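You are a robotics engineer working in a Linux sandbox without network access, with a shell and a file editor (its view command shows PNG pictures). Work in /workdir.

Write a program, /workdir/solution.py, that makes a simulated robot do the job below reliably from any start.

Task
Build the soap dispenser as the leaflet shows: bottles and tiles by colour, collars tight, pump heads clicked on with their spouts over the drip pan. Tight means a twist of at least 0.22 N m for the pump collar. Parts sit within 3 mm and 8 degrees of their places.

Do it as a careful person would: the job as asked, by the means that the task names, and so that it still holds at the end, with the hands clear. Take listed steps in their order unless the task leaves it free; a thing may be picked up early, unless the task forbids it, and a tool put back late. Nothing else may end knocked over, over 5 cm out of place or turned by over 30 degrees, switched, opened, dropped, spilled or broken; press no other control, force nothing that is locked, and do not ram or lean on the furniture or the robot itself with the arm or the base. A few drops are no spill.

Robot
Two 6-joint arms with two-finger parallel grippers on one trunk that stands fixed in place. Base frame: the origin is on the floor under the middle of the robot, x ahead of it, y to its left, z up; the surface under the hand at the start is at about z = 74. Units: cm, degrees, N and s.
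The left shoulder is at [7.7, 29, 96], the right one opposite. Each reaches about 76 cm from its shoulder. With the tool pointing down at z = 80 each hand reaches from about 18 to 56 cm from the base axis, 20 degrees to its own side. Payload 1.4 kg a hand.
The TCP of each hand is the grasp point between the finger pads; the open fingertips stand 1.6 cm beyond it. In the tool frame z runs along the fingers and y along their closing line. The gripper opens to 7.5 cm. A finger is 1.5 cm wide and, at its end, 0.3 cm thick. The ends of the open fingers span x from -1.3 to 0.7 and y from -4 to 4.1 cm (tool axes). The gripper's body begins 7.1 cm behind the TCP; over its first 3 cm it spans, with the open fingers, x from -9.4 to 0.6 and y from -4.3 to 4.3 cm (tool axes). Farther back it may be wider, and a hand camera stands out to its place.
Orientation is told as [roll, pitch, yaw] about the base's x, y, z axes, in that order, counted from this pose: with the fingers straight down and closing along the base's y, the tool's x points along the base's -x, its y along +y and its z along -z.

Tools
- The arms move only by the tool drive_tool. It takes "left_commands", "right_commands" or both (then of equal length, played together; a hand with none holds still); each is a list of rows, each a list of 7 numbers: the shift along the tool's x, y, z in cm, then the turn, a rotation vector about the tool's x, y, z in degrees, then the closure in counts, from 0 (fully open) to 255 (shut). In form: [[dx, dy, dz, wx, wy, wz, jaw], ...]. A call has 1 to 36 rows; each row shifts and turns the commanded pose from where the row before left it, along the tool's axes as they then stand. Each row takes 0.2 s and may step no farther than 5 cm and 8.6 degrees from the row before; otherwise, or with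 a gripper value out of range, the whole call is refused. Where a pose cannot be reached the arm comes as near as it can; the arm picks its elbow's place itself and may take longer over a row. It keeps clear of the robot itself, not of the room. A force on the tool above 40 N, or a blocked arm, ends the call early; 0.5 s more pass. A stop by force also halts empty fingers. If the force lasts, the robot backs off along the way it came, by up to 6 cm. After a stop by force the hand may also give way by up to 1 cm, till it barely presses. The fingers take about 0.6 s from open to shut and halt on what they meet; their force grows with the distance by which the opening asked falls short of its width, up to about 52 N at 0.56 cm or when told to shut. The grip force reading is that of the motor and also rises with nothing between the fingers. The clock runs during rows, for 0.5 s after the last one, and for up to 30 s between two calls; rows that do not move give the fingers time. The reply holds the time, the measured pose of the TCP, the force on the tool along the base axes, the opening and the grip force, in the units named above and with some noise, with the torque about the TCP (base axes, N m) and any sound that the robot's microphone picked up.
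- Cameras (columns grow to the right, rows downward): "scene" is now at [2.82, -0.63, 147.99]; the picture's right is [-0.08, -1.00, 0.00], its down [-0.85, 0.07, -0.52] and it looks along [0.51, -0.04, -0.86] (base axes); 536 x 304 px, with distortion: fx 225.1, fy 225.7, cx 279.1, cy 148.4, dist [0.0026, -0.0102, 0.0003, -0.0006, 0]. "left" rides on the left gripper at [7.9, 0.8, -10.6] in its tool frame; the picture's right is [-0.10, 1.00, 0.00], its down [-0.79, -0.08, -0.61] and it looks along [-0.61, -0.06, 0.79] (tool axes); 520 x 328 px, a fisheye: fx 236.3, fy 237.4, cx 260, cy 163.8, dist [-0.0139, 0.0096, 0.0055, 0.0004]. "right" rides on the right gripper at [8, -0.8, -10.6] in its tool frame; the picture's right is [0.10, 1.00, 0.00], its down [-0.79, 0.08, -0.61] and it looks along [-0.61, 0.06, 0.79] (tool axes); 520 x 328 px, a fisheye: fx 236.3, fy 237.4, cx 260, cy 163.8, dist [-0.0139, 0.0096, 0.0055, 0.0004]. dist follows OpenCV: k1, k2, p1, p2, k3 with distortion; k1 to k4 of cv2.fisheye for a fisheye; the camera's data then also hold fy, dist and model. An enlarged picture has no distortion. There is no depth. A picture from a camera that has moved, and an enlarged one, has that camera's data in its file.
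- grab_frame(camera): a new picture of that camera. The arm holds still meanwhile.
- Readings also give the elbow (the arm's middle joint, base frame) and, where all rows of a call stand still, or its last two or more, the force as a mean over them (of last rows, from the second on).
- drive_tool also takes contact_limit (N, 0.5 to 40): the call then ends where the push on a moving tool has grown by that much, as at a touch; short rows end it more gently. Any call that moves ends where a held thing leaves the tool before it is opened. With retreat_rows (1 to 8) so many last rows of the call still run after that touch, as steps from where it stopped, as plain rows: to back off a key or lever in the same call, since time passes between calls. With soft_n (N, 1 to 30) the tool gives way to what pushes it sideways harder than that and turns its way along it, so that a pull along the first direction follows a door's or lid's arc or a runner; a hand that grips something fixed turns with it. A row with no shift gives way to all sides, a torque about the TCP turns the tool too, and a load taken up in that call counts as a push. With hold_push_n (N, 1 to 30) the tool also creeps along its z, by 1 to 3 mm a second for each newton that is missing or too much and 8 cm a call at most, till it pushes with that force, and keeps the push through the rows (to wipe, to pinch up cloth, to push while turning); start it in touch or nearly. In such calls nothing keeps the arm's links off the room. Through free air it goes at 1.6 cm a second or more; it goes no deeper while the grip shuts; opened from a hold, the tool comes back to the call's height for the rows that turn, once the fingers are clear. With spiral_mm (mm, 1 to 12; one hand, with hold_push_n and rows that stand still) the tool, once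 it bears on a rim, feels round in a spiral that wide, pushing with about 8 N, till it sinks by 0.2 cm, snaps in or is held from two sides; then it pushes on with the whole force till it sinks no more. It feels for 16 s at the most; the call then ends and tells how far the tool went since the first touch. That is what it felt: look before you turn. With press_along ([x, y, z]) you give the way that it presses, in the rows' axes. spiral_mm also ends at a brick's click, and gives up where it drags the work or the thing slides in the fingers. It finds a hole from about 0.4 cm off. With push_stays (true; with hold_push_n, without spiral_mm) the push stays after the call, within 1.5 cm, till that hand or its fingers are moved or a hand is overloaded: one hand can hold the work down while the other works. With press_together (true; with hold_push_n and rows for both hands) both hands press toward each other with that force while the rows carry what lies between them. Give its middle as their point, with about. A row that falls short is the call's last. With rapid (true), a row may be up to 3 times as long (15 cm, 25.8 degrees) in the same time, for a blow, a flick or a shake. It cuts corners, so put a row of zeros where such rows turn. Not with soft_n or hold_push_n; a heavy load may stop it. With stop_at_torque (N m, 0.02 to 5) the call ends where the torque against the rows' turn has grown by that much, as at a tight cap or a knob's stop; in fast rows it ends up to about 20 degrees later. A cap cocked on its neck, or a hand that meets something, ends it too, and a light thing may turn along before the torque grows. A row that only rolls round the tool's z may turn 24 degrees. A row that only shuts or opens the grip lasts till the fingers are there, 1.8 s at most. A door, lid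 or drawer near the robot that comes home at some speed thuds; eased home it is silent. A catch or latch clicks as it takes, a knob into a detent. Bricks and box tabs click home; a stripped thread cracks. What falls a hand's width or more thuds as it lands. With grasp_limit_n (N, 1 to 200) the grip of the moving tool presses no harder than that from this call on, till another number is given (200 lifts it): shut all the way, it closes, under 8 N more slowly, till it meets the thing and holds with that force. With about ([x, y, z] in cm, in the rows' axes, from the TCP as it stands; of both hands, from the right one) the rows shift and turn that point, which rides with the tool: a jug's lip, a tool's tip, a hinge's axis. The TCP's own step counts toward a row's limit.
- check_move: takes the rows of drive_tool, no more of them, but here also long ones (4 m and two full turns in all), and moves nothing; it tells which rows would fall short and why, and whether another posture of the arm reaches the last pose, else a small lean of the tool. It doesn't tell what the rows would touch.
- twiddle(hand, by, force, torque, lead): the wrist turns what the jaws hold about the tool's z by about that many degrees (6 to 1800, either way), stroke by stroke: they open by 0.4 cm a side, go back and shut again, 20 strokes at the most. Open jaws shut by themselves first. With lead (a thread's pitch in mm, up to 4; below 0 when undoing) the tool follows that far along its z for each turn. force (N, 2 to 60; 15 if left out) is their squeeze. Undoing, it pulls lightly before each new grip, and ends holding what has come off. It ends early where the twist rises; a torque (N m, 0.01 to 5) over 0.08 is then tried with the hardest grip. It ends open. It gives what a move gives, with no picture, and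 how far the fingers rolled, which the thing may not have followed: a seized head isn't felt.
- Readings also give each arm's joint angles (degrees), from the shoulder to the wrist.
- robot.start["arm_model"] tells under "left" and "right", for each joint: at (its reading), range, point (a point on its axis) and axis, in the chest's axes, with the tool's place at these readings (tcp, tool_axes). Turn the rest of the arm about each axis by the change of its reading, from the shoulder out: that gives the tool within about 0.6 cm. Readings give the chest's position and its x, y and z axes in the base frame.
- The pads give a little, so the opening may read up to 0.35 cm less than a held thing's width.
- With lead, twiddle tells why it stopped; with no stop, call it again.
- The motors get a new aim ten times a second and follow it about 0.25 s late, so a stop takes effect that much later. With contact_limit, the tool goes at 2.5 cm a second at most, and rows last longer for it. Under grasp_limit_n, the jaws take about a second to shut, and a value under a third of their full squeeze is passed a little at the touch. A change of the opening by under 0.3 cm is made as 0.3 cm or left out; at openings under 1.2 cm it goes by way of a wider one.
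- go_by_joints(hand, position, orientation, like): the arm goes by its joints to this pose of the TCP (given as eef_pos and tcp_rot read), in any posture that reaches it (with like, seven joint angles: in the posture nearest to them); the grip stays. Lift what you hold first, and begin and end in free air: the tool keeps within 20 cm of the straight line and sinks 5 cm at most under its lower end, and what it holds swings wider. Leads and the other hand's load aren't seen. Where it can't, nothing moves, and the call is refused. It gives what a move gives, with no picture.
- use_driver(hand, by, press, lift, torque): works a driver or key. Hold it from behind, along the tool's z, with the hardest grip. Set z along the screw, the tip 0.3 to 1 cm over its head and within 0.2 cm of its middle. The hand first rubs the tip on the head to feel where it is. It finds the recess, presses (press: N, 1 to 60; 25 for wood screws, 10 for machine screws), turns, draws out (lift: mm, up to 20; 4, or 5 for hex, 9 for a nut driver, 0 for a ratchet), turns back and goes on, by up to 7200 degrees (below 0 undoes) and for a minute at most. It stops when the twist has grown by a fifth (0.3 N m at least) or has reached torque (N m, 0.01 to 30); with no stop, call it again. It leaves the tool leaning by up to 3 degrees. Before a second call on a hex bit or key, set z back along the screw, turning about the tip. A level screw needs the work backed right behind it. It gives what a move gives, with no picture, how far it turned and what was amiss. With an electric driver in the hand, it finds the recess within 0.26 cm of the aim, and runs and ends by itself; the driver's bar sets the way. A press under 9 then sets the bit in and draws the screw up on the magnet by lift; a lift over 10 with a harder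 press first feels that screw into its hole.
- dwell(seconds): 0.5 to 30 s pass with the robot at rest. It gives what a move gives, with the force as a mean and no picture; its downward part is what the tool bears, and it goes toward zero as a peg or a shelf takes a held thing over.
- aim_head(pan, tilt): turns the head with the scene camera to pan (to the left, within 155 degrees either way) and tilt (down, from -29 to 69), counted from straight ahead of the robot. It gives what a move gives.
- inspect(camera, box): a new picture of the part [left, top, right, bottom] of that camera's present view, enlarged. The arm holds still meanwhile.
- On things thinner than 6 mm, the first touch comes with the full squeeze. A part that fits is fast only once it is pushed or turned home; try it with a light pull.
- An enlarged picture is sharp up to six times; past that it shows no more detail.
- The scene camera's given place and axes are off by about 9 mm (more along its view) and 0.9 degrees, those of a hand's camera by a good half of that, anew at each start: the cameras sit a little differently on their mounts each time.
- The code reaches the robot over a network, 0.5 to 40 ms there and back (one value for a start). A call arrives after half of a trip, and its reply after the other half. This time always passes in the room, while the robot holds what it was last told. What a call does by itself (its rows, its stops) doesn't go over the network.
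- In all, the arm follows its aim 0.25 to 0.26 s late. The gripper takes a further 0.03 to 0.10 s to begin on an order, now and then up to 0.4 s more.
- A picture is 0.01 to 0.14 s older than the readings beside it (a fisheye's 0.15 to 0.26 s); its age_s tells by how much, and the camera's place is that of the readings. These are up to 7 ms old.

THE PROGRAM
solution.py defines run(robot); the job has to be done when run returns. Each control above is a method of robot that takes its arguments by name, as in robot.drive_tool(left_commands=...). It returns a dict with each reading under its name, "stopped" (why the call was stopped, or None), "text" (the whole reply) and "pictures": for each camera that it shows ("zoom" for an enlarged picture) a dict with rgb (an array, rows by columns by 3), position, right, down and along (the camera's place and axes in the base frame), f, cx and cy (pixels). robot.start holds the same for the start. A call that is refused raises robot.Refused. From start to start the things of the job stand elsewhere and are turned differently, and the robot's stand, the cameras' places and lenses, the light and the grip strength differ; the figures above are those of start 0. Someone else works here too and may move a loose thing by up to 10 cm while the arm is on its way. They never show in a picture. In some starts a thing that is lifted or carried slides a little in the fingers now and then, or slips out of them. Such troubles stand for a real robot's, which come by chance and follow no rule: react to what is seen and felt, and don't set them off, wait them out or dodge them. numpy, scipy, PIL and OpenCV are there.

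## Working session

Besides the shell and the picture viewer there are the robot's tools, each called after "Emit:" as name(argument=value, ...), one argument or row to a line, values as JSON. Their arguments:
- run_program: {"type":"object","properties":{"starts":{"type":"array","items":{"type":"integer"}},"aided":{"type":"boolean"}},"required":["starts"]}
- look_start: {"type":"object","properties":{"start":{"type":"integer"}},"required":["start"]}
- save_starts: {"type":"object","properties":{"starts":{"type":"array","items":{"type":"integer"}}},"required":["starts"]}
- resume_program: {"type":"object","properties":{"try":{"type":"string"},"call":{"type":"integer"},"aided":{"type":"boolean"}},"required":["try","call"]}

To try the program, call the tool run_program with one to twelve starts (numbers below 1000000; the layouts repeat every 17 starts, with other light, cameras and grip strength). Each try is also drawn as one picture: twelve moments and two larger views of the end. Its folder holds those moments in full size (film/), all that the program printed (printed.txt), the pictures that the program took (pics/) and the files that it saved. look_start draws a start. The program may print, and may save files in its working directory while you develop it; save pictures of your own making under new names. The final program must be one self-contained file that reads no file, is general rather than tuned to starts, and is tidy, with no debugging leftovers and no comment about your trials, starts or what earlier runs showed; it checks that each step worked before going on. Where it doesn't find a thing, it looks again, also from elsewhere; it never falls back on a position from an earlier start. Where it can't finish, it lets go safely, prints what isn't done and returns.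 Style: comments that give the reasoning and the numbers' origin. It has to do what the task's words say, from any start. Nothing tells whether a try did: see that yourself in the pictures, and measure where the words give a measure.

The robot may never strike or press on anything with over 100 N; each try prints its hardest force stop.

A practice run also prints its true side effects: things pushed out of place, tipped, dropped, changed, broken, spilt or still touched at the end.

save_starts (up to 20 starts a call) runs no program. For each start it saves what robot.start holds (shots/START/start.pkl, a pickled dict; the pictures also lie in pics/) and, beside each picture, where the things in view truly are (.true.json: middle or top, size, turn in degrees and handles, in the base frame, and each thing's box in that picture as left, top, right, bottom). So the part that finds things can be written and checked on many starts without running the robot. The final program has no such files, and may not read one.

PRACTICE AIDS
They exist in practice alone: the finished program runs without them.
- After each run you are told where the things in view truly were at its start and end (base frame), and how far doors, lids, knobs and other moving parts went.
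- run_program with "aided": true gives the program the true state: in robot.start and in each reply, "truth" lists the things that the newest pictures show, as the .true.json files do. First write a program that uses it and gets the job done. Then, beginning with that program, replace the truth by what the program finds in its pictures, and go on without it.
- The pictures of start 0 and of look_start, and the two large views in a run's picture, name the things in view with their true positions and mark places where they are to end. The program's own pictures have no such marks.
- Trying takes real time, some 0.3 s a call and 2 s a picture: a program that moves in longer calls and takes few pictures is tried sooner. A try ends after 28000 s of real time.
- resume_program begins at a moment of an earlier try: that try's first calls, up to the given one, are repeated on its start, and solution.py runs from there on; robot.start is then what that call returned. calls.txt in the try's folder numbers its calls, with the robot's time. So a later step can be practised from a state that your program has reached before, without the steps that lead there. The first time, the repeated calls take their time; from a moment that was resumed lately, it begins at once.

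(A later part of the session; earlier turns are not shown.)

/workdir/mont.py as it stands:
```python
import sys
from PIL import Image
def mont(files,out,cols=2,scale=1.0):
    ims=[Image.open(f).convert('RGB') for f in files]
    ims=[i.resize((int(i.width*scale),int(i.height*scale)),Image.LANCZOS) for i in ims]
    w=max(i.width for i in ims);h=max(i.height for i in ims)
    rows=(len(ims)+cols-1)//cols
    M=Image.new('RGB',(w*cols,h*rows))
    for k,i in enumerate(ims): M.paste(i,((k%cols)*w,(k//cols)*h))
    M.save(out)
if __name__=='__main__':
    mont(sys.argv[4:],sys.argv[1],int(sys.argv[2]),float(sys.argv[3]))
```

```bash
cd /workdir && sed -n 1120,1300p runs/046_start307/say.txt | cut -c1-200
```

```text
1051 TRUTH [('pump head', [50.5, 1.5, 91.6], -90.0, 0), ('pump head', [40.0, -36.2, 75.8], 139.0, 0)] 
1052    > l 2 [52.69  0.59 92.28] lag [0.09 0.01 0.11] [ 0.02 -0.07 -0.07] F [ 0.8 -0.9  1.6] M [ 0.03 -0.01  0.06] w 2.18 49.8   
1053    > l 2 [52.96  0.43 92.09] lag [ 0.34 -0.16  0.41] [-0.45 -0.77 -0.06] F [ 4.4 -3.2  5.3] M [-0.02  0.02  0.01] w 2.18 50.1   
1054    > l 2 [52.92  0.52 91.75] lag [ 0.31 -0.08  0.57] [-0.48 -0.88 -0.06] F [ 0.7 -1.   6.8] M [0.04 0.09 0.03] w 2.18 49.9   
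1054 felt [ 0.28 -0.1   0.61 -0.5  -0.79 -0.03] 
1055    > l 5 [52.87  0.57 91.59] lag [ 0.68 -0.29  0.93] [-1.1  -2.03  0.11] F [-2.    0.81  7.72] M [-0.02  0.02 -0.01] w 2.18 50.0   
1055 click 4 [-2.    0.81  7.72] [ 0.21 -0.04  0.45 -0.2  -0.39 -0.  ]  
1056    > l 3 [52.89  0.58 91.56] lag [ 0.94 -0.44  1.3 ] [-1.32 -2.53  0.16] F [-4.97  2.53  7.94] M [ 0.04 -0.02  0.03] w 2.18 50.0   
1056 click 6 [-4.97  2.53  7.94] [ 0.22 -0.02  0.41  0.01 -0.13  0.04]  
1058    > l 3 [52.87  0.61 91.4 ] lag [ 1.13 -0.6   1.54] [-1.71 -3.31 -0.05] F [-4.72  2.85  9.51] M [ 0.01 -0.03  0.02] w 2.18 49.6   
1058 click 8 [-4.72  2.85  9.51] [ 0.2   0.02  0.26  0.11 -0.16 -0.12]  
1059    > l 3 [52.84  0.64 91.26] lag [ 1.37 -0.67  1.79] [-2.24 -4.04  0.02] F [-0.84 -0.32 13.17] M [ 0.09  0.09 -0.02] w 2.18 50.3   
1059 click 10 [-0.84 -0.32 13.17] [ 0.18  0.04  0.11  0.06 -0.16 -0.12]  
1060    > l 3 [52.8   0.67 91.1 ] lag [ 1.54 -0.84  1.97] [-2.55 -4.63  0.01] F [ 0.14 -1.02 13.01] M [ 0.13  0.01 -0.02] w 2.18 50.0   ('heard', 'snap') 
1060 click 12 [ 0.14 -1.02 13.01] [ 0.13  0.08 -0.05  0.15 -0.01 -0.12] snap 
1061    > l 3 [52.7   0.74 90.85] lag [ 1.68 -0.96  2.15] [-2.77 -4.94  0.1 ] F [-0.31 -0.93 15.19] M [ 0.1   0.11 -0.03] w 2.18 50.4   
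1061 click 14 [-0.31 -0.93 15.19] [ 0.01  0.15 -0.3   0.43  0.45 -0.11] snap 
1061 TRUTH [('pump head', [50.6, 1.5, 90.2], -91.0, 0), ('pump head', [40.0, -36.2, 75.8], 139.0, 0)] 
1063    > l 8 [52.75  0.66 91.11] lag [ 0.24 -0.19  0.37] [-0.41 -0.51 -0.2 ] F [-1.51  0.29  2.44] M [ 0.1   0.05 -0.05] w 2.18 49.7   
1063 eased 2.44 [ 0.07  0.07 -0.04  0.12  0.21 -0.08] 
1064    > l 2 [52.71  0.66 91.12] lag [ 0.18 -0.19  0.38] [-0.23 -0.47 -0.18] F [-1.91  1.16  1.1 ] M [-0.05 -0.04  0.03] w 3.07 0.0   
1066    > l 6 [52.56  0.75 94.66] lag [ 0.05 -0.06 -0.1 ] [ 0.04 -0.07 -0.17] F [-0.75  0.68 -2.15] M [-0.06  0.    0.03] w 3.07 0.0   
1066 locate left [-0.06  0.02  0.1   0.17 -0.01 -0.3 ] sd [0.16 0.17 0.2 ] [0.02 0.01 0.02] 0.65 529 [f325]
1066 fit pump head [-0.01  0.01  0.15 -0.21 -1.11  0.53] [0.04 0.02 0.03 0.83 0.57 0.61] sup 1.0 1.0 score 0.75 105 [f326]
1066 fit pump head [-0.03  0.01  0.17 -0.41 -1.45  0.76] [0.05 0.02 0.04 1.01 0.53 0.54] sup 1.0 1.0 score 0.79 106 [f327]
1066 RESULT pump head [ 0.01  0.    0.15 -0.21 -1.11  0.53] 
1066 TRUTH [('pump collar', [52.6, 1.5, 86.6], 52.0, 0), ('pump head', [50.5, 1.6, 90.1], -91.0, 0)] 
1066 CHECKPOINT 731 pink pump head cpu 135.53 
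1066 ===== pink pump head right final True tilts 28.0 28.0 cost 6.16 [53.15 -6.13 89.1 ] 
1066 travel left [ 27.  47. 101.] rise 2 lack 0.1 
1074    > l 24 [ 27.08  47.17 100.94] lag [0.04 0.07 0.06] [ 0.15  0.37 -0.16] F [2.64 1.46 1.38] M [ 0.03  0.03 -0.02] w 3.07 0.1   
1074 travel right [ 34.39 -40.71  80.87] rise 0 lack 0.1 
1078    > r 18 [ 34.29 -40.71  80.93] lag [-0.11  0.    0.06] [0.3  0.11 0.45] F [ 1.74 -0.35  0.03] M [0.   0.   0.04] w 3.89 0.1   
1078 locate right [ 0.02 -0.16 -0.1  -0.22 -0.06 -0.39] sd [0.24 0.15 0.14] [0.04 0.05 0.05] 0.87 118 [f328]
1078 fit pump head [ 0.12 -0.13  0.01 -0.1  -0.01  0.06] [0.02 0.05 0.04 0.34 0.31 0.23] sup 0.71 0.68 score 0.41 100 [f329]
1078 fit pump head [ 0.12 -0.13  0.   -0.11 -0.01  0.06] [0.02 0.05 0.04 0.34 0.31 0.24] sup 0.7 0.68 score 0.41 99 [f330]
1078 pick miss [-0.21 -0.03  3.95] 0.19 
1080    > r 7 [ 34.43 -40.85  76.91] lag [-0.07 -0.06  0.02] [-0.01  0.12 -0.02] F [0.48 0.44 1.69] M [-0.02  0.02  0.03] w 3.89 0.1   
1080 locate right [ 0.07 -0.09  0.01 -0.12 -0.09 -0.08] sd [0.2  0.12 0.09] [0.04 0.06 0.03] 0.83 84 [f331]
1080 fit pump head [ 0.02 -0.04 -0.03 -0.05  0.01 -0.13] [0.02 0.06 0.03 0.23 0.14 0.26] sup 0.69 0.32 score 0.36 88 [f332]
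1080 fit pump head [ 0.02 -0.04 -0.03 -0.1   0.01 -0.09] [0.02 0.08 0.03 0.33 0.31 0.26] sup 0.69 0.32 score 0.37 87 [f333]
1080 pick miss [-0.04 -0.07  0.08] 0.18 
1082    > r 2 [ 34.47 -40.93  76.89] lag [-0.02 -0.06  0.03] [-0.01  0.2  -0.07] F [-0.43  0.49  0.59] M [-0.01 -0.01  0.  ] w 2.19 49.8 {'grasp_limit_n': 45}  
1084    > r 6 [ 34.39 -40.87  80.33] lag [-0.14 -0.02 -0.07] [ 0.01  0.32 -0.07] F [-0.01  0.18 -2.68] M [-0.01 -0.03 -0.01] w 2.19 49.8   
1084 travel right [52.9  -6.13 94.15] rise 2 lack 0.1 
1089    > r 23 [52.71 -6.02 94.15] lag [-0.05  0.01 -0.03] [-0.05  0.   -0.18] F [7.29 4.57 1.56] M [-0.01 -0.02 -0.05] w 2.19 49.7   
1089 locate right [-0.07  0.05 -0.04  0.09  0.14 -0.01] sd [0.17 0.19 0.2 ] [0.02 0.02 0.02] 0.69 485 [f334]
1089 fit pump head [-0.02 -0.01  0.    0.03 -0.16 -0.04] [0.03 0.01 0.04 0.33 0.26 0.28] sup 1.0 1.0 score 0.77 100 [f335]
1089 fit pump head [-0.04 -0.    0.04  0.12 -0.36 -0.15] [0.04 0.02 0.07 0.66 0.37 0.51] sup 0.99 0.98 score 0.78 99 [f336]
1091    > r 6 [52.9  -6.19 92.52] lag [ 0.03 -0.07 -0.04] [-0.16 -0.01 -0.36] F [4.87 3.73 1.08] M [-0.02  0.02 -0.01] w 2.19 50.3   
1091 locate right [ 0.01 -0.03 -0.05 -0.01 -0.01 -0.11] sd [0.11 0.12 0.13] [0.02 0.01 0.02] 0.66 519 [f337]
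1091 fit pump head [-0.03 -0.    0.01 -0.04 -0.18 -0.07] [0.03 0.01 0.04 0.33 0.27 0.28] sup 1.0 1.0 score 0.72 102 [f338]
1091 fit pump head [-0.06 -0.    0.06 -0.03 -0.47 -0.11] [0.04 0.02 0.06 0.65 0.36 0.5 ] sup 1.0 1.0 score 0.75 102 [f339]
1091 align [ 0.04 -0.09 -0.08 -0.08 -0.02 -0.33] 
1093    > r 6 [52.89 -6.15 92.57] lag [ 0.02 -0.03 -0.03] [-0.23  0.02 -0.05] F [ 0.85  1.23 -0.59] M [-0.02 -0.01 -0.03] w 2.19 50.0   
1093 locate right [-0.04  0.01 -0.01  0.01  0.03  0.03] sd [0.05 0.06 0.07] [0.02 0.01 0.02] 0.68 523 [f340]
1093 fit pump head [-0.02 -0.    0.01 -0.03 -0.19 -0.05] [0.03 0.01 0.04 0.33 0.26 0.29] sup 1.0 1.0 score 0.73 99 [f341]
1093 fit pump head [-0.06 -0.    0.06 -0.01 -0.45 -0.06] [0.04 0.02 0.06 0.66 0.35 0.51] sup 1.0 1.0 score 0.76 99 [f342]
1093 align [-0.02 -0.01  0.01 -0.16  0.01 -0.03] 
1093 TRUTH [('pump head', [50.5, 1.6, 90.1], -91.0, 0), ('pump head', [40.0, -36.2, 75.8], 139.0, 0)] 
1094    > r 2 [52.94 -6.17 92.23] lag [ 0.11 -0.04  0.14] [-0.02 -0.28 -0.06] F [4.5 4.1 4.3] M [ 0.05  0.06 -0.05] w 2.19 49.8   
1095    > r 2 [52.99 -6.16 92.14] lag [0.13 0.02 0.5 ] [ 0.12 -0.69 -0.11] F [2.  2.  7.9] M [ 0.08  0.1  -0.03] w 2.19 50.0   
1095 felt [ 0.14 -0.03  0.99  0.13 -0.6  -0.08] 
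1096    > r 3 [52.96 -6.18 91.99] lag [0.5  0.15 1.16] [ 0.73 -1.75 -0.16] F [-0.6   0.85 13.49] M [ 0.11  0.12 -0.01] w 2.19 49.9   
1096 click 4 [-0.6   0.85 13.49] [ 0.1  -0.05  0.84  0.06 -0.36 -0.07]  
1097    > r 3 [52.97 -6.2  91.94] lag [0.69 0.24 1.43] [ 0.76 -2.31  0.18] F [-4.89 -2.41 12.77] M [0.11 0.05 0.04] w 2.19 50.1   
1097 click 6 [-4.89 -2.41 12.77] [ 0.11 -0.07  0.79 -0.16 -0.28  0.25]  
1098    > r 3 [52.93 -6.23 91.84] lag [0.83 0.29 1.64] [ 1.14 -2.93  0.09] F [-3.96 -1.33 16.12] M [0.05 0.11 0.01] w 2.19 49.8   
1098 click 8 [-3.96 -1.33 16.12] [ 0.07 -0.1   0.69 -0.15 -0.28  0.26]  
1099    > r 3 [53.02 -6.22 91.66] lag [1.12 0.47 1.79] [ 1.27 -3.69  0.08] F [-2.35 -1.3  18.55] M [0.13 0.18 0.05] w 2.19 50.1   
1099 click 10 [-2.35 -1.3  18.55] [ 0.16 -0.09  0.51 -0.28 -0.3   0.2 ]  
1100    > r 3 [53.12 -6.16 91.64] lag [1.42 0.51 2.01] [ 1.66 -4.41 -0.  ] F [-5.16 -2.11 18.07] M [ 0.1   0.08 -0.01] w 2.19 49.9   
1100 click 12 [-5.16 -2.11 18.07] [ 0.27 -0.03  0.49 -0.15 -0.53  0.2 ]  
1102    > r 3 [53.21 -6.18 91.39] lag [1.68 0.7  2.12] [ 1.78 -5.16 -0.12] F [-2.49 -1.52 18.83] M [0.15 0.12 0.04] w 2.19 50.0   
1102 click 14 [-2.49 -1.52 18.83] [ 0.35 -0.06  0.24 -0.34 -0.54  0.04]  
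1103    > r 3 [53.2  -6.13 91.11] lag [1.83 0.82 2.09] [ 2.23 -5.58 -0.06] F [-0.24 -0.14 19.86] M [0.15 0.09 0.  ] w 2.19 49.6   
1103 click 16 [-0.24 -0.14 19.86] [ 0.34  0.   -0.04 -0.2  -0.45  0.12]  
1103 locate right [ 0.15  0.07  0.38  0.12 -0.78 -0.21] sd [0.28 0.31 0.32] [0.02 0.01 0.02] 0.66 517 [f343]
1103 fit pump head [-0.07  0.02 -0.05  0.19  0.23  0.41] [0.04 0.02 0.05 0.4  0.35 0.47] sup 0.25 0.13 score 0.17 31 [f344]
1103 fit pump head [ 0.2   0.   -0.34  0.03 -0.82  0.07] [0.08 0.02 0.1  0.76 0.67 0.63] sup 0.32 0.27 score 0.22 40 [f345]
1104    > r 3 [53.13 -6.17 90.94] lag [1.95 0.89 2.27] [ 2.54 -6.32 -0.08] F [-1.79 -0.19 21.18] M [ 0.14  0.05 -0.01] w 2.19 49.9   
1104 click 18 [-1.79 -0.19 21.18] [ 0.27 -0.05 -0.21 -0.18 -0.48  0.12]  
1105    > r 3 [53.04 -6.22 90.8 ] lag [2.13 0.84 2.44] [ 2.55 -6.47 -0.1 ] F [-3.69 -1.43 21.81] M [ 0.14 -0.07  0.02] w 2.19 49.5   
1105 click 20 [-3.69 -1.43 21.81] [ 0.17 -0.1  -0.35 -0.43 -0.06  0.13]  
1106    > r 3 [53.06 -6.22 90.65] lag [2.3  1.01 2.59] [ 2.64 -6.82 -0.01] F [-3.33 -1.52 23.59] M [ 0.18 -0.01 -0.01] w 2.19 50.1   
1106 click 22 [-3.33 -1.52 23.59] [ 0.17 -0.11 -0.5  -0.61  0.22  0.13]  
1107    > r 3 [53.04 -6.25 90.52] lag [2.46 1.02 2.68] [ 2.72 -7.29 -0.31] F [-1.97 -0.75 25.27] M [ 0.16 -0.02  0.05] w 2.19 49.9   
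1107 click 24 [-1.97 -0.75 25.27] [ 0.16 -0.15 -0.63 -0.7   0.32 -0.09]  
1107 locate right [ 0.38  0.21  0.86  0.49 -1.58 -0.14] sd [0.29 0.31 0.33] [0.02 0.01 0.02] 0.66 513 [f346]
1107 fit pump head [-0.12 -0.   -0.1  -0.14  0.01 -0.28] [0.04 0.03 0.05 0.4  0.38 0.44] sup 0.24 0.07 score 0.13 29 [f347]
1107 fit pump head [ 0.19 -0.01 -0.5   1.   -1.16  1.77] [0.09 0.03 0.12 0.75 0.82 0.64] sup 0.43 0.32 score 0.23 51 [f348]
1109    > r 3 [53.   -6.28 90.26] lag [2.64 1.11 2.71] [ 2.9  -7.63 -0.17] F [-2.42 -0.4  24.79] M [ 0.17 -0.05 -0.02] w 2.19 50.3   
1109 click 26 [-2.42 -0.4  24.79] [ 0.11 -0.18 -0.89 -0.88  0.6  -0.  ]  
1110    > r 3 [53.19 -6.21 89.78] lag [3.09 1.21 2.58] [ 3.33 -8.85 -0.23] F [-2.11 -0.94 20.99] M [ 0.17 -0.13  0.01] w 2.18 50.1   
1110 click 28 [-2.11 -0.94 20.99] [ 0.31 -0.1  -1.37 -0.73  0.14  0.06]  
1111    > r 3 [53.16 -6.25 89.71] lag [3.27 1.31 2.79] [ 3.41 -9.21 -0.32] F [-0.38  0.23 25.19] M [ 0.17 -0.06  0.  ] w 2.18 49.8   
1111 click 30 [-0.38  0.23 25.19] [ 0.28 -0.15 -1.45 -0.95  0.4  -0.02]  
1112    > r 3 [53.15 -6.26 89.49] lag [3.46 1.4  2.84] [ 3.8  -9.94 -0.29] F [ 0.48  0.84 25.36] M [ 0.13 -0.02 -0.03] w 2.18 49.5   
1112 click 32 [ 0.48  0.84 25.36] [ 0.27 -0.16 -1.66 -0.89  0.29 -0.02]  
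1113    > r 3 [53.11 -6.29 89.24] lag [3.62 1.49 2.88] [  3.75 -10.01  -0.33] F [ 0.7   0.43 25.52] M [ 0.16 -0.06  0.  ] w 2.18 50.5   
1113 click 34 [ 0.7   0.43 25.52] [ 0.21 -0.2  -1.91 -1.21  0.84 -0.03]  
1114    > r 3 [53.13 -6.28 89.2 ] lag [3.81 1.65 3.05] [  4.05 -10.64  -0.24] F [ 1.43  0.96 26.94] M [ 0.15 -0.09  0.01] w 2.18 49.9   
1114 click 36 [ 1.43  0.96 26.94] [ 0.23 -0.19 -1.95 -1.19  0.8  -0.03]  
1116    > r 3 [53.11 -6.29 89.04] lag [4.03 1.74 3.22] [  4.13 -11.    -0.23] F [-4.06 -2.71 28.44] M [ 0.27 -0.18  0.02] w 2.18 49.9   
1116 click 38 [-4.06 -2.71 28.44] [ 0.2  -0.2  -2.11 -1.38  1.11 -0.03]  
1116 TRUTH [('pump head', [50.5, 1.6, 90.1], -91.0, 0), ('pump head', [40.0, -36.2, 75.8], 139.0, 0)] 
1118    > r 11 [53.13 -6.18 90.85] lag [0.4  0.14 0.03] [ 0.14 -1.03 -0.17] F [ 5.55  3.43 -1.23] M [-0.02 -0.1   0.02] w 2.18 50.2   
1118 eased -1.23 [ 0.28 -0.06 -0.3  -0.16 -0.38 -0.25] 
1118 locate right [ 0.13  0.   -0.13 -0.08 -0.27 -0.15] sd [0.29 0.32 0.34] [0.02 0.01 0.02] 0.55 478 [f349]
1118 locate right [ 0.1  -0.03 -0.11 -0.   -0.33 -0.11] sd [0.62 0.68 0.71] [0.02 0.01 0.02] 0.53 459 [f350]
1118 fit pump head [-0.06  0.   -0.02  0.15  0.41  0.29] [0.04 0.04 0.06 0.43 0.47 0.45] sup 0.16 0.04 score 0.07 24 [f351]
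1118 fit pump head [-0.49 -0.01 -0.9   0.45 -5.5   0.66] [0.13 0.04 0.18 0.9  0.95 0.7 ] sup 0.27 0.11 score 0.14 29 [f352]
1120    > r 2 [52.96 -6.17 91.02] lag [0.19 0.04 0.11] [ 0.27 -0.51  0.13] F [ 3.84  2.37 -0.4 ] M [ 0.02 -0.07 -0.03] w 3.07 0.1   
1122    > r 6 [52.64 -6.35 94.86] lag [-0.07 -0.09  0.02] [-0.07  0.11  0.17] F [-0.38 -0.17 -0.03] M [-0.02  0.01  0.  ] w 3.07 0.0   
1122 locate right [ 0.1  -0.09 -0.08  0.13  0.06 -0.21] sd [0.17 0.19 0.2 ] [0.02 0.02 0.02] 0.61 471 [f353]
1122 fit pump head [ 0.03 -0.01  0.   -0.05  0.79  1.28] [0.06 0.02 0.06 1.15 0.72 0.32] sup 0.28 0.02 score 0.14 40 [f354]
1122 fit pump head [ 0.02  0.   -0.08 -0.42  0.3  -0.13] [0.09 0.02 0.07 1.81 0.81 0.39] sup 0.26 0.05 score 0.15 37 [f355]
1122 travel right [47.02 -3.4  98.95] rise 0 lack 0.1 
1124    > r 9 [46.89 -3.34 99.05] lag [-0.04  0.01  0.02] [0.05 0.09 0.4 ] F [1.86 1.61 0.11] M [-0.01  0.02 -0.01] w 3.07 0.1   
1124 locate right [-0.01 -0.06 -0.06 -0.11  0.11 -0.04] sd [0.16 0.19 0.19] [0.04 0.03 0.04] 0.76 450 [f356]
1124 fit pump head [ 0.02  0.05  0.02 -0.02 -0.26 -3.81] [0.06 0.03 0.05 1.17 0.57 0.74] sup 0.18 0.13 score 0.1 24 [f357]
1124 fit pump head [ 0.05  0.05  0.72 -0.43  0.2  -8.22] [0.09 0.03 0.05 1.62 0.4  0.58] sup 0.28 0.17 score 0.15 39 [f358]
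1124 TRUTH [('pump collar', [52.6, -5.0, 86.6], 15.0, 0), ('black yoke', [52.6, -5.1, 84.9], -91.0, 0)] 
1124 travel right [ 41.33  -3.56 102.62] rise 0 lack 0.1 
1126    > r 6 [ 41.35  -3.52 102.72] lag [0.03 0.01 0.06] [ 0.02 -0.13 -0.19] F [3.85 4.62 2.12] M [ 0.01 -0.03 -0.03] w 3.07 0.0   
1126 locate right [ 0.1  -0.03 -0.07  0.05 -0.07 -0.17] sd [0.14 0.16 0.17] [0.04 0.03 0.03] 0.77 521 [f359]
1126 travel right [ 46.15 -11.06 102.62] rise 0 lack 0.1 
1130    > r 14 [ 46.09 -10.99 102.81] lag [0.03 0.01 0.11] [-0.21  0.08 -0.31] F [-3.82 -1.6  -2.38] M [-0.03 -0.01 -0.05] w 3.07 0.0   
1130 locate right [ 0.05 -0.   -0.    0.12  0.03  0.16] sd [0.17 0.17 0.19] [0.03 0.02 0.03] 0.68 647 [f360]
1130 STUDIED pump head 0.39 [53.65 -6.24 89.6 ] 12.94 17.23 [f361]
1130 TROUBLE pink pump head it does not sit straight on its stem 
1141    > l 3 [ 27.08  47.17 100.94] lag [0.04 0.07 0.07] [ 0.15  0.37 -0.06] F [ 0.4  -0.19 -0.35] M [0.04 0.04 0.04] w 3.07 0.0   
1142    > r 3 [ 46.14 -10.99 102.8 ] lag [0.04 0.01 0.12] [-0.2   0.06 -0.31] F [-3.42 -1.1  -1.95] M [ 0.   -0.06 -0.03] w 3.07 0.1   
1142 CHECKPOINT 794 pink pump head cpu 151.99 
1142 ===== pink pump head right final True tilts 30.85 48.0 cost 5.56 [53.15 -6.13 89.1 ] 
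1142 travel right [53.68 -6.19 95.49] rise 0 lack 0.1 
1145    > r 9 [53.72 -6.2  95.73] lag [ 0.05 -0.04  0.2 ] [0.17 0.13 0.32] F [-6.18 -4.09 -2.42] M [0.03 0.   0.  ] w 3.87 0.2   
1145 locate right [ 0.09 -0.06 -0.04  0.15 -0.01 -0.25] sd [0.17 0.19 0.21] [0.02 0.02 0.02] 0.69 394 [f362]
1145 fit pump head [ 0.05  0.01 -0.21  9.72  0.73  1.17] [0.11 0.01 0.08 1.11 0.48 0.57] sup 0.5 0.33 score 0.32 69 [f363]
1145 fit pump head [ 0.03  0.02 -0.2   7.57  0.7  -5.51] [0.12 0.02 0.09 1.06 0.51 0.46] sup 0.49 0.2 score 0.32 63 [f364]
1145 pick miss [ 0.08 -0.01  4.41] 9.56 
1148    > r 7 [53.72 -6.32 91.45] lag [ 0.05 -0.03  0.18] [-0.18 -0.18 -0.27] F [1.17 1.16 1.59] M [-0.02  0.03 -0.04] w 3.87 0.0   
1148 locate right [ 0.06  0.01 -0.04 -0.06 -0.12  0.05] sd [0.17 0.18 0.21] [0.02 0.01 0.01] 0.68 430 [f365]
1148 fit pump head [ 0.06 -0.02  0.44  1.99  1.53 -0.04] [0.09 0.02 0.05 1.17 0.57 0.67] sup 0.55 0.38 score 0.35 46 [f366]
1148 fit pump head [ -0.04  -0.01   0.22   4.6  -10.2   -1.84] [0.08 0.03 0.06 1.1  0.47 0.51] sup 0.53 0.32 score 0.33 71 [f367]
1148 pick miss [-0.02  0.07 -0.29] 2.89 
1150    > r 6 [53.75 -6.39 91.82] lag [-0.05  0.02  0.16] [ 0.13 -0.14  0.01] F [0.57 0.86 1.48] M [ 0.    0.05 -0.05] w 3.87 0.2   
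1150 locate right [ 0.02  0.05  0.01  0.11 -0.02 -0.01] sd [0.1  0.1  0.12] [0.02 0.01 0.01] 0.69 433 [f368]
1150 fit pump head [ 0.04  0.01 -0.04  1.44 -0.24  0.27] [0.08 0.02 0.04 1.13 0.42 0.57] sup 0.55 0.29 score 0.37 60 [f369]
1150 fit pump head [-0.11 -0.   -0.19  4.94 -6.52 -3.66] [0.08 0.03 0.05 1.22 0.46 0.55] sup 0.58 0.36 score 0.36 77 [f370]
1150 pick miss [-0.09  0.07  0.17] 1.27 
1151    > r 2 [53.75 -6.36 91.81] lag [-0.07  0.03  0.13] [ 0.13 -0.14  0.01] F [2.22 1.32 1.41] M [-0.04  0.08 -0.02] w 2.19 50.3 {'grasp_limit_n': 45}  
1152    > r 6 [53.79 -6.36 95.16] lag [ 0.01  0.03 -0.05] [ 0.11 -0.12  0.01] F [-2.67 -1.37 -2.13] M [ 0.03 -0.05  0.  ] w 2.19 49.7   
1152 travel right [52.52 -6.12 94.05] rise 2 lack 0.1 
1155    > r 10 [52.4  -6.14 94.17] lag [-0.06 -0.01  0.11] [0.07 0.08 0.36] F [-0.16 -0.15  1.98] M [-0.02  0.02  0.  ] w 2.19 50.3   
1155 locate right [ 0.05  0.05  0.01  0.17 -0.09  0.13] sd [0.16 0.19 0.23] [0.02 0.02 0.02] 0.74 349 [f371]
1155 fit pump head [-0.03 -0.01 -0.04 -0.26  0.16 -0.23] [0.04 0.02 0.05 0.34 0.24 0.37] sup 0.57 0.49 score 0.31 45 [f372]
1155 fit pump head [ 0.13 -0.01 -0.17  0.17  1.07  0.08] [0.08 0.02 0.1  0.57 0.3  0.71] sup 0.48 0.38 score 0.33 36 [f373]
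1157    > r 6 [52.55 -6.09 92.48] lag [0.04 0.03 0.13] [ 0.31 -0.39 -0.09] F [2.14 2.42 2.02] M [-0.02  0.03  0.01] w 2.19 50.2   
1157 locate right [ 0.03 -0.01  0.07  0.11 -0.06 -0.05] sd [0.1  0.12 0.13] [0.02 0.01 0.01] 0.73 398 [f374]
1157 fit pump head [-0.03  0.01 -0.03  0.76 -0.06  0.7 ] [0.04 0.02 0.05 0.35 0.21 0.37] sup 0.56 0.52 score 0.37 45 [f375]
1157 fit pump head [ 0.08 -0.01 -0.18  1.03  0.22  0.96] [0.08 0.02 0.11 0.56 0.26 0.74] sup 0.59 0.44 score 0.42 48 [f376]
1157 align [ 0.08  0.03  0.15  0.36 -0.62 -1.54] 
1159    > r 6 [52.53 -6.16 92.57] lag [ 0.02 -0.01  0.19] [ 0.1  -0.04  0.14] F [0.43 0.89 2.01] M [-0.01  0.01 -0.04] w 2.19 50.4   
1159 locate right [ 0.02 -0.02  0.01  0.01 -0.03  0.  ] sd [0.07 0.08 0.1 ] [0.02 0.01 0.01] 0.75 416 [f377]
1159 fit pump head [-0.03  0.01 -0.03  0.49 -0.15  0.49] [0.04 0.02 0.05 0.38 0.22 0.39] sup 0.52 0.33 score 0.34 43 [f378]
1159 fit pump head [ 0.07 -0.01 -0.17  1.08  0.1   0.97] [0.09 0.02 0.12 0.59 0.3  0.73] sup 0.6 0.51 score 0.41 44 [f379]
1159 align [ 0.03 -0.03  0.17  0.09 -0.11  0.48] 
1159 TRUTH [('pump head', [50.4, 1.6, 90.1], -91.0, 0), ('pump head', [40.0, -36.2, 75.8], 139.0, 0)] 
1160    > r 2 [52.76 -6.05 92.42] lag [0.24 0.11 0.48] [ 0.47 -0.71  0.04] F [-3.4 -3.4  1.4] M [ 0.01 -0.01  0.03] w 2.19 50.0   
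1161    > r 2 [53.02 -5.97 92.35] lag [0.52 0.19 0.86] [ 0.8  -1.69 -0.13] F [-0.9 -0.4  5.2] M [ 0.03  0.   -0.01] w 2.19 49.7   
1161 felt [ 0.55  0.2   1.36  0.78 -1.68  0.25] 
1161 BLOCKED 0 
1161 TRUTH [('pump head', [50.4, 1.6, 90.1], -91.0, 0), ('pump head', [40.0, -36.2, 75.8], 139.0, 0)] 
1162    > r 3 [52.57 -6.28 92.5 ] lag [ 0.04 -0.06  0.03] [-0.27 -0.04 -0.03] F [-1.76 -1.02 -1.62] M [-0.06 -0.01 -0.02] w 2.19 49.8   
1164    > r 6 [52.55 -6.12 92.52] lag [0.03 0.03 0.16] [ 0.27 -0.16  0.09] F [0.66 1.58 1.65] M [-0.02 -0.01 -0.05] w 2.19 50.3   
1164 locate right [ 0.02 -0.    0.04  0.06 -0.07 -0.04] sd [0.12 0.14 0.16] [0.02 0.01 0.01] 0.75 422 [f380]
1164 fit pump head [-0.03 -0.   -0.03  0.51 -0.09  0.45] [0.04 0.02 0.05 0.37 0.22 0.4 ] sup 0.55 0.37 score 0.34 45 [f381]
1164 fit pump head [ 0.08 -0.01 -0.18  1.17  0.15  1.02] [0.09 0.02 0.12 0.57 0.29 0.74] sup 0.57 0.49 score 0.41 46 [f382]
1164 SLID [ 0.08 -0.01 -0.18  1.17  0.15  1.02] 
1164 align [-0.14  0.    0.17  0.22  0.11 -0.82] 
```

```bash
cd /workdir && ls runs/046_start307 | head -8; python3 mont.py tmp/m.png 3 1.0 runs/046_start307/f340.jpg runs/046_start307/f341.jpg runs/046_start307/f343.jpg runs/046_start307/f344.jpg runs/046_start307/f347.jpg runs/046_start307/f351.jpg runs/046_start307/f361.jpg runs/046_start307/f372.jpg runs/046_start307/f378.jpg; cat src/job.py
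```

```text
calls.txt
ck126.pkl
ck156.pkl
ck187.pkl
ck215.pkl
ck269.pkl
ck304.pkl
ck348.pkl


# ----------------------------------------------------------------------------
# The workplace: what stands where, and the ways between
# ----------------------------------------------------------------------------

class Plan:
    """A hand, its pose in the part's frame, the part's width there, the part's pose at the end and
    as it is held to go in, how far it goes down into that place, and whether that is its seat or
    only a stop on the way."""

    def __init__(self, hand, grasp, width, goal, held_at, entry, final, cost):
        self.hand, self.grasp, self.width = hand, grasp, width
        self.goal, self.held_at, self.entry, self.final, self.cost = goal, held_at, entry, final, cost
        self.fitted = entry > 0.3  # else it is only set down


def tilt_of(T):
    return np.degrees(np.arccos(np.clip(-T[..., 2, 2], -1, 1)))


class Workplace:
    PARKING = (27, 47, 101)  # for the left hand: beside the work and out of the head camera's way

    def __init__(self, robot):
        self.robot = robot
        self.hands = [Hand(robot, 'left'), Hand(robot, 'right')]
        self.kit = self.order = self.rack = None
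        self.ghosts = []  # where a lost part seemed to lie, but did not
        self.errand = None  # the hand that travelled last, and where to
        self.scenery = []  # bodies that are known well enough to take bearings from
        self.clutter = [(PLATE, np.eye(4))]  # bodies that are only in the way
        # Those that hide the most come first, as they are looked for in this order.
        self.parts = [*(Part(BOTTLES, c) for c in COLOURS), Part(YOKES), Part(PANS), *(Part(TILES, c) for c in COLOURS),
                      *(Part(kind) for kind in (INSERTS, HEADS, COLLARS) for _ in SOCKET_Y)]

    def bodies(self, but=None):
        return self.scenery + self.clutter + [p.body for p in self.parts if p is not but and p.T is not None]

    def nearer_hand(self, T):
        return self.hands[int(T[1, 3] < 0)]

    def haunted(self, T):
        return any(apart(T, ghost)[0] < 1.5 for ghost in self.ghosts)

    def sunk(self, part, T):
        """How deep the part would reach into the mat or the table, were it to lie at T."""
        points = apply(T, part.points)
        return (ground(self.kit, points, -0.4) - points[:, 2]).max()

    # -- planning

    def rate(self, hand, poses, widths, rise, bodies):
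        """A cost for working at each of the tool poses and coming down to it from rise higher up
        (inf where the arm cannot, or the hand would touch something)."""
        widths = np.broadcast_to(widths, poses.shape[:-2])
        costs = np.full(widths.shape, np.inf)
        upright = tilt_of(poses) < 62
        if not upright.any():
            return costs
        # A round part offers the same pose many times over.
        _, first, again = np.unique(np.c_[poses[upright].reshape(-1, 16), widths[upright]].round(3) + 0.0,
                                    axis=0, return_index=True, return_inverse=True)
        poses, widths = poses[upright][first], widths[upright][first]
        cost, room, fit = np.full(len(poses), np.inf), np.full(len(poses), np.inf), np.arange(len(poses))
        for height in (0, rise):
            if len(fit):
                q, there = hand.solve(up(height) @ poses[fit])
                near = (there > 3.5) & (poses[fit, 0, 3] < 36)  # a gap of a centimetre counts as 10 degrees
                there[near] = np.minimum(there[near], 10 * hand.plate_gap(q[near]) - 1)
                room[fit] = np.min([room[fit], there, 10 * hand.wrist_gap(q, bodies) + 2], 0)
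                fit = fit[room[fit] > 3.5]
        for width in np.unique(widths[fit]):
            alike = fit[widths[fit] == width]
            for some in np.array_split(alike, len(alike) // 200 + 1):
                points = hand.points(width) @ poses[some, :3, :3].swapaxes(1, 2) + poses[some, None, :3, 3]
                gap = np.min([clearance(points + (0, 0, height), bodies, 1.0) for height in (0, 1.5, 4)], 0)
                cost[some] = np.where(gap > 0.05, 4 * (1 - gap) ** 2 + np.maximum(16 - room[some], 0) ** 2 / 40, np.inf)
        for T in hand.mishaps:
            miss = untwist(inv(T) @ poses)
            cost += 8 * np.exp(-((poses - T)[:, :2, 3] ** 2).sum(1) / 5 ** 2 - (miss[:, 3:] ** 2).sum(1) / 20 ** 2)
        costs[upright] = (cost + 0.7 * (tilt_of(poses) / 30) ** 2 + 10 * poses[:, 2, 1] ** 2)[again.ravel()]
        return costs

    def rate_grasps(self, hand, part, T, bodies):
        """The cost of each of the part's grasps, were it to lie at T among those bodies."""
        kind = part.kind
        if self.sunk(part, T) > -0.35:  # an error of sight, which the hand shares
            T = up(self.sunk(part, T)) @ T
        cost = self.rate(hand, T @ kind.grasps, kind.widths + part.gape, max(part.draw + 2, 4),
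                         bodies + [(part.solids, T)])
        if kind is BOTTLES:  # it is heavy enough to swivel between the pads if taken beside its middle
            cost += np.linalg.norm(((T @ kind.grasps @ [*PAD, 1])[:, :3] - apply(T, (0, 0, 4.4)))[:, :2], axis=1)
        return cost

    def plan(self, part, seat, entry, stops=()):
        """The first leg of the best way to bring the part to its seat, or None. On the way it may
        be set down twice, at any of the stops (pose, entry), and be taken again by either hand."""
        kind, places = part.kind, [*stops, (seat, entry)]
        leans, turns = np.array(list(itertools.product(kind.leans, part.turns))).T
        goals = np.array([[T @ pose(R=rpy(0, -lean, 0)) @ spin(turn) for lean, turn in zip(leans, turns)]
                          for T, _ in places])
        rise, others = max(e for _, e in places) + 2, self.bodies(part)
        taking, placing = [], []  # hand, place, (turn,) grasp
        for hand in self.hands:
            there = np.vstack([self.rate(hand, some[:, :, None] @ kind.grasps, kind.widths + 0.8, rise, others)
                               for some in np.array_split(goals, len(goals) // 8 + 1)])  # in batches, to save memory
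            here = self.rate_grasps(hand, part, part.T, others)
            taking.append(np.vstack([here, there[:-1, 0]]) + kind.reluctance + 3)
            placing.append(there + leans[:, None])
        taking, placing = np.array(taking), np.array(placing)
        arriving = placing.min(2)
        legs = np.array([(leaving[:, None] + arriving).min((0, 2)) for leaving in taking.swapaxes(0, 1)])
        onward = np.r_[np.full(len(stops), np.inf), 0]  # from each place to the seat
        for _ in range(2):
            onward[:-1] = (legs[1:] + onward).min(1)
        total = taking[:, None, None, 0] + placing + onward[:, None, None]
        h, place, turn, g = np.unravel_index(total.argmin(), total.shape)
        if np.isfinite(total.min()):
            return Plan(self.hands[h], kind.grasps[g], kind.widths[g], places[place][0] @ spin(turns[turn]),
                        goals[place, turn], places[place][1], place == len(stops), total.min())
        return None

    def plan_rake(self, collar):
        """A hand (or None), and four poses in which its shut fingers reach over the collar, come down behind
        it and draw it toward the robot. Held aslant and on edge, they reach under the rack."""
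        at, others = apply(collar.T, collar.middle), self.bodies(collar)
        best = 0.1, None, None
        for bearing in range(-45, 46, 15):
            # The fingertips clear its top by 6 mm and end at half its height, 1.2 cm behind it.
            way = np.array([(x + 1.65, 0, 1.6) for x in range(-6, 1)] + [(2.85 - x, 0, 0.1) for x in range(8)])
            way = way @ rot([0, 0, bearing]).T
            swept = apply(collar.T, collar.points) + way[7:, None] - way[7]
            gaps = clearance(swept, [body for body in others if body[0] is not MAT])
            if gaps.min() < min(gaps[0], 0.3) - 0.1 or not on_mat(self.kit, swept).all():
                continue
            for hand, lean, roll in itertools.product(self.hands, (0, 20, 35, 45, 52, 58, 62), (-90, 90)):
                poses = np.array([tool(at + tip, bearing, lean) @ spin(roll) @ up(-FINGERTIP) for tip in way])
                q, room = hand.solve(poses)
                if room.min() > 3.5:
                    points = hand.points(0) @ poses[:, :3, :3].swapaxes(1, 2) + poses[:, None, :3, 3]
                    gap = min(0.8, *clearance(points, others), *hand.wrist_gap(q, others), *hand.plate_gap(q))
                    merit = gap - abs(bearing) / 400 - lean / 1000
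                    if merit > best[0]:
                        best = merit, hand, poses[[0, 6, 7, 14]]
                        _S.append((hand.name, bearing, lean, roll, round(gap, 2), round(room.min())))  #DBG
        return best[1:]

    def free_places(self, part, count):
        """So many poses in which the part could be set down on the open mat, spread at random."""
        rests = [rest for rest in part.kind.rests + part.kind.tumbles if not rest.stand and not rest.leaning
                 and abs(apply(rest.pose, part.points)[:, 2].min()) < 0.1]
        if lean_of(part.T) < 30:  # what stands the right way up stays so
            rests = [rest for rest in rests if lean_of(rest.pose) < 30]
        others = [body for body in self.bodies(part) if body[0] is not MAT]
        rng, places = np.random.default_rng(count), []
        for _ in range(40 * count if rests else 0):
            x, y = rng.uniform(np.add(MAT_LO, 3), np.subtract(MAT_HI, 3))
            T = self.kit @ pose((x, y, 0)) @ spin(rng.uniform(0, 360)) @ rests[len(places) % len(rests)].pose
            # The robot's own plate would hide a thing that lay nearer than 24 cm from its head camera.
            points = apply(T, part.points)
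            if T[0, 3] > 24 and on_mat(self.kit, points, -0.4).all() and clearance(points[None], others)[0] > 1.6:
                places.append((T, 0.3))
            if len(places) == count:
                break
        return places

    # -- moving

    def travel(self, hand, T):
        """Goes to T: straight up, across by the joints, and straight down, as low as is clear."""
        self.errand = hand, T
        start, (goal, room) = hand.aimed, hand.solve(T)
        if room < -0.7:
            raise Trouble('a pose is out of reach')
        ends = hand.poses(np.array([start, goal]))
        points = hand.points(hand.width)
        if hand.held:
            points = np.vstack([points, apply(hand.hold, hand.held.points)])
        bodies, routes = self.bodies(hand.held), []
        for rise in (0, 2, 5, 8, 12, 16, 21):
            legs = []
            for q, end in zip((start, goal), ends):
                height = ends[:, 2, 3].max() + rise - end[2, 3] if rise else 0
                count = math.ceil(height / 1.5)
                legs.append([q])
                for k in range(1, count + 1):
                    higher, room = hand.solve(up(height * k / count) @ end, legs[-1][-1])
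                    if room < 0:  # out of reach as it stands: raise the shoulder and let the tool tip up
                        higher = legs[-1][-1] - [0, 1.6, 0, 0, 0, 0]
                    legs[-1].append(higher)
            count = math.ceil(np.abs(legs[0][-1] - legs[1][-1]).max() / 2) + 1
            path = np.array([*legs[0][:-1], *np.linspace(legs[0][-1], legs[1][-1], count + 1), *legs[1][-2::-1]])
            poses = hand.poses(path)
            gap = clearance(points @ poses[:, :3, :3].swapaxes(1, 2) + poses[:, None, :3, 3], bodies, 2.5)
            gap = np.minimum(gap, hand.wrist_gap(path, bodies))
            # Near its ends the way can be no freer than they are.
            away = (np.linalg.norm(poses[:, None, :2, 3] - ends[:, :2, 3], axis=2)
                    + 0.1 * np.abs(path[:, None, 5] - path[[0, -1], 5]))
            wanted = np.minimum((gap[[0, -1]] - 0.3 + 0.4 * away).min(1), 2.4)
            routes.append(((gap - wanted).min(), path, poses))
            if routes[-1][0] >= 0:
                break
        _, path, poses = max(routes, key=lambda route: route[0])
        note('travel', hand.name, T[:3, 3], 'rise', rise, 'lack', _)  #DBG
        # Rows of up to 3.5 cm or 7 degrees (17 cm a second), shorter at both ends.
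        steps = np.maximum(*(np.linalg.norm(part, axis=1) / most for part, most in
                             zip(np.split(untwist(inv(poses[:-1]) @ poses[1:]), 2, axis=1), (3.5, 7))))
        along = np.r_[0, np.cumsum(steps + 1e-6)]
        count = math.ceil(along[-1]) + 2
        pace = np.minimum(np.minimum(np.arange(count) + 1, count - np.arange(count)) / 3, 1)
        marks = np.cumsum(pace) * along[-1] / pace.sum()
        hand.glide(np.array([np.interp(marks, along, angles) for angles in path.T]).T, 0.2)

    def park(self, *hands):
        for hand in hands:
            T = tool(np.multiply(self.PARKING, (1, hand.side, 1)), 0, 5)
            if apart(hand.pose, T)[0] > 4:
                self.travel(hand, T)

    def use(self, hand):
        """Gets the other arm out of this hand's way."""
        self.park(*(other for other in self.hands if other is not hand))

    def hover(self, hand, at, height, yaw):
        """Points the fingers at a place from that much higher up, about at that yaw, if the arm can."""
        choices = list(itertools.product((0, -15, 15, -30, 30, -50, 50), (-20, -10, 0, 10, 20, 30, 40)))
        poses = np.array([tool(at, yaw + more, tilt) @ up(-height / math.cos(math.radians(tilt)))
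                          for more, tilt in choices])
        cost = self.rate(hand, poses, hand.width, 0, self.bodies()) + [(more / 20) ** 2 for more, _ in choices]
        # From over the robot's own plate, the camera cannot see what lies close to it.
        cost += 10 * ((poses @ hand.mount)[:, 0, 3] < min(PLATE[0].box[-1, 0], 40 - at[0]))
        if np.isfinite(cost.min()):
            self.use(hand)
            self.travel(hand, poses[cost.argmin()])
        return np.isfinite(cost.min())

    # -- looking

    def survey(self, hand, at=None, size=0.0, learn=True):
        """Takes pictures and finds the hand's pose from what stands firm. Gives the views."""
        views = hand.look(at, size)
        if hand.held:
            hand.held.T = hand.pose @ hand.hold
        known = self.scenery + [p.body for p in self.parts if p.built]
        loose = [p.body for p in self.parts if not p.built and p.T is not None]
        hand.locate(views, known, self.clutter + loose + hand.bodies(hand.pose), learn)
        return views

    def fit(self, hand, part, views, T, pivot, prior):
        others = self.bodies(part) + hand.bodies(views[0].T @ inv(hand.mount))
        fit = Fit(views, [(part.solids, T)], others, pivot, prior, small=True)
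        note('fit', part.name, fit.delta, np.sqrt(np.diag(fit.cov)), 'sup', fit.support, fit.weakest, 'score', fit.score, fit.count, fit=fit)  #DBG
        return fit

    def measure(self, hand, part, near, far):
        """Looks for the part where it is thought to be, and tells whether it is there. near is
        the likely error (cm and degrees); a place within far has to fit clearly better."""
        views = self.survey(hand, apply(part.T, part.middle), part.size)
        pivot = apply(part.T, (0, 0, part.middle[2]))
        near, far = (self.fit(hand, part, views, part.T, pose(pivot), spread(sigma) + hand.doubt(pivot))
                     for sigma in (near, far))
        fit = max(near, far, key=lambda fit: fit.score + fit.support + min(fit.weakest, 0.6) / 2 + 0.15 * (fit is near))
        if near.shown < 25:  # it is hidden from here, so nothing speaks against its place
            return True
        # Its own shadow can hide half of a dark part's rim. A long part's sides also fit where it is not.
        found = fit.support > 0.42 and fit.count >= 15 and fit.weakest >= {PANS: 0.4, YOKES: 0.1}.get(part.kind, 0)
        if found:
            part.T = fit.motion @ part.T
        return found

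    def look_over(self, view, hands=(), on_base=False):
        """Searches a view for whatever has not been found yet."""
        finder = Finder(view, self.kit, on_base)
        arms = [body for hand in hands for body in hand.bodies(view.T @ inv(hand.mount))]
        if not any(solids is LEAFLET for solids, _ in self.clutter):
            self.clutter += [(LEAFLET, T) for T, _ in finder.find(LEAFLET, [Rest(60)], self.bodies() + arms)]
        if self.rack is None:
            for self.rack, _ in finder.find(RACK, [Rest(180)], self.bodies() + arms):
                self.scenery.append((RACK, self.rack))
                for part, y in zip((p for p in self.parts if p.kind is INSERTS), RACK_HOLES):
                    part.T = self.rack @ pose((0, y, RACK_TOP))  # each is measured before it is taken
        for name in dict.fromkeys(p.name for p in self.parts if p.T is None):
            lost = [p for p in self.parts if p.name == name and p.T is None]
            kind, solids = lost[0].kind, lost[0].solids
            rests = kind.rests + kind.tumbles * any(p.last is not None for p in lost)
            found = finder.find(solids, rests, self.bodies() + arms, len(lost) + len(self.ghosts))
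            for part, (T, rest) in zip(lost, [(T, rest) for T, rest in found if not self.haunted(T)]):
                if rest.stand and part.last is None:
                    self.clutter.append((rest.stand, T))
                if kind is TILES and part.last is not None:
                    T, part.turns = right_way_up(view, T), (0, 180)  # both its faces bear the name
                # From afar, only the long parts show how they have fallen, and the small ones hide a lean.
                tumbled = part.fallen and not rest.stand and kind not in (PANS, YOKES)
                may_lean = part.last is not None or leeway(self.kit, solids, T)[1] > 1
                part.T, part.doubtful = T, tumbled or may_lean and kind in (COLLARS, HEADS)
                note('FOUND', part.name, T[:3, 3], yaw_of(T), lean_of(T))  #DBG

    def study(self, part):
        """Finds out how a part lies that may lean or have tumbled, which one view from afar leaves
        open. It is fitted to two close views, from many first guesses that cover about the same spot."""
        hand, at = self.nearer_hand(part.T), apply(part.T, part.middle)
        views = [self.survey(hand, at, 1.3 * part.size)[1] for yaw in (-45, 45) if self.hover(hand, at, 12, yaw)]
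        middles, fits = np.array([s.middle for s in part.solids]), []
        guesses = [pose(at, R) @ pose(-at) @ part.T for R in (np.eye(3), *Rotation.random(3000, 0).as_matrix())]
        guesses = [T for T in guesses if np.abs(apply(T, middles) - apply(part.T, middles)).max() < 1.3]
        for T in guesses[:150] if views else ():
            for shift, turn in ((0.6, 12), (0.3, 6)):
                fit = Fit(views, [(part.solids, T)], self.bodies(part), pose(at), spread([shift] * 3 + [turn] * 3),
                          small=True, tries=800)
                T = fit.motion @ T
            # The first guess is the pose as it was found; another has to fit clearly better.
            fits.append((fit.score + fit.support + (0 if fits else 0.1), fit.support, T))
            _S.append((fit.score + fit.support, fit, T))  #DBG
        part.doubtful = False
        if fits:
            _, support, T = max(fits, key=lambda fit: fit[0])
            note('STUDIED', part.name, support, T[:3, 3], yaw_of(T), lean_of(T), fit=max(_S[-len(fits):], key=lambda s: s[0])[1])  #DBG
            T = up(max(0.0, self.sunk(part, T))) @ T
            if support > 0.35:
                part.T = right_way_up(views[0], T) if part.kind is TILES else T
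            else:
                self.miss(part)

    def miss(self, part):
        """Notes that the part is not where it seemed to be."""
        if part.last is not None:
            self.ghosts.append(part.T)
        part.last, part.T = part.T, None

    def settled(self, done):
        """Takes a close look at what is in doubt, and tells whether the search is done."""
        for part in self.parts:
            if part.doubtful:
                self.study(part)
        return done()

    def find_kit(self):
        """Finds the kit and all that can be seen of its parts with the head camera."""
        self.park(*self.hands)
        for pan, tilt in ((0, 60), (15, 52), (-15, 52), (0, 68)):
            self.robot.aim_head(pan=pan, tilt=tilt)
            view = panorama(self.robot)
            found = find_kit(view)
            if found:
                self.kit, self.order = found
                self.scenery = kit_bodies(*found)
                self.look_over(view)
                return
        raise Trouble('the base with its three dots is not to be seen')

    def take_bearings(self, hand):
        """Learns the errors of a hand's camera and arm from its fingers and from the base, seen from three sides."""
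        hand.calibrate()
        seen = 0
        for yaw in (-20, -60, 15, -40, 0, 35):
            if seen < 3 and self.hover(hand, apply(self.kit, (-3, 4 * hand.side, 0)), 19, yaw * hand.side):
                self.survey(hand)
                seen += hand.sight.support > 0.6
        if not seen:
            raise Trouble(f"the {hand.name} hand's camera does not find the base")

    def search(self, done):
        """Looks for what is missing until done() is true: with the head, then with the hands from place to place."""
        self.park(*self.hands)
        view = panorama(self.robot)
        place_head(view, self.kit, self.order, self.bodies()[len(self.scenery):])
        self.look_over(view)
        self.search_by_hand(done)
        for hand in self.hands:  # it may have fallen onto the base
            at = apply(self.kit, (-5, 3 * hand.side, BASE_TOP))
            if (not self.settled(done) and any(p.T is None and p.fallen for p in self.parts)
                    and self.hover(hand, at, 20, -20 * hand.side)):
                self.look_over(self.survey(hand, at, 18)[1], [hand], on_base=True)
        self.settled(done)

    def search_by_hand(self, done):
        wanted = [p.kind for p in self.parts if p.T is None]
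        sides = (1, -1) if set(wanted) & {TILES, PANS, BOTTLES, YOKES} else (-1, 1)  # parts are laid out by kind
        places = [p.last[:3, 3] for p in self.parts if p.T is None and p.last is not None]
        places += [apply(self.kit, (x, side * y, 0)) for side in sides
                   for x, y in ((-19, 30), (0, 28), (-19, 8), (12, 40), (-10, 46), (-28, 40))]
        for x, y, _ in places:
            hand, at = self.hands[int(y < self.kit[1, 3])], np.array([max(x, 22), y, self.kit[2, 3]])
            if not self.settled(done) and self.hover(hand, at, 24, 0):
                for view in self.survey(hand, at, 18)[::-1]:
                    self.look_over(view, [hand])
```

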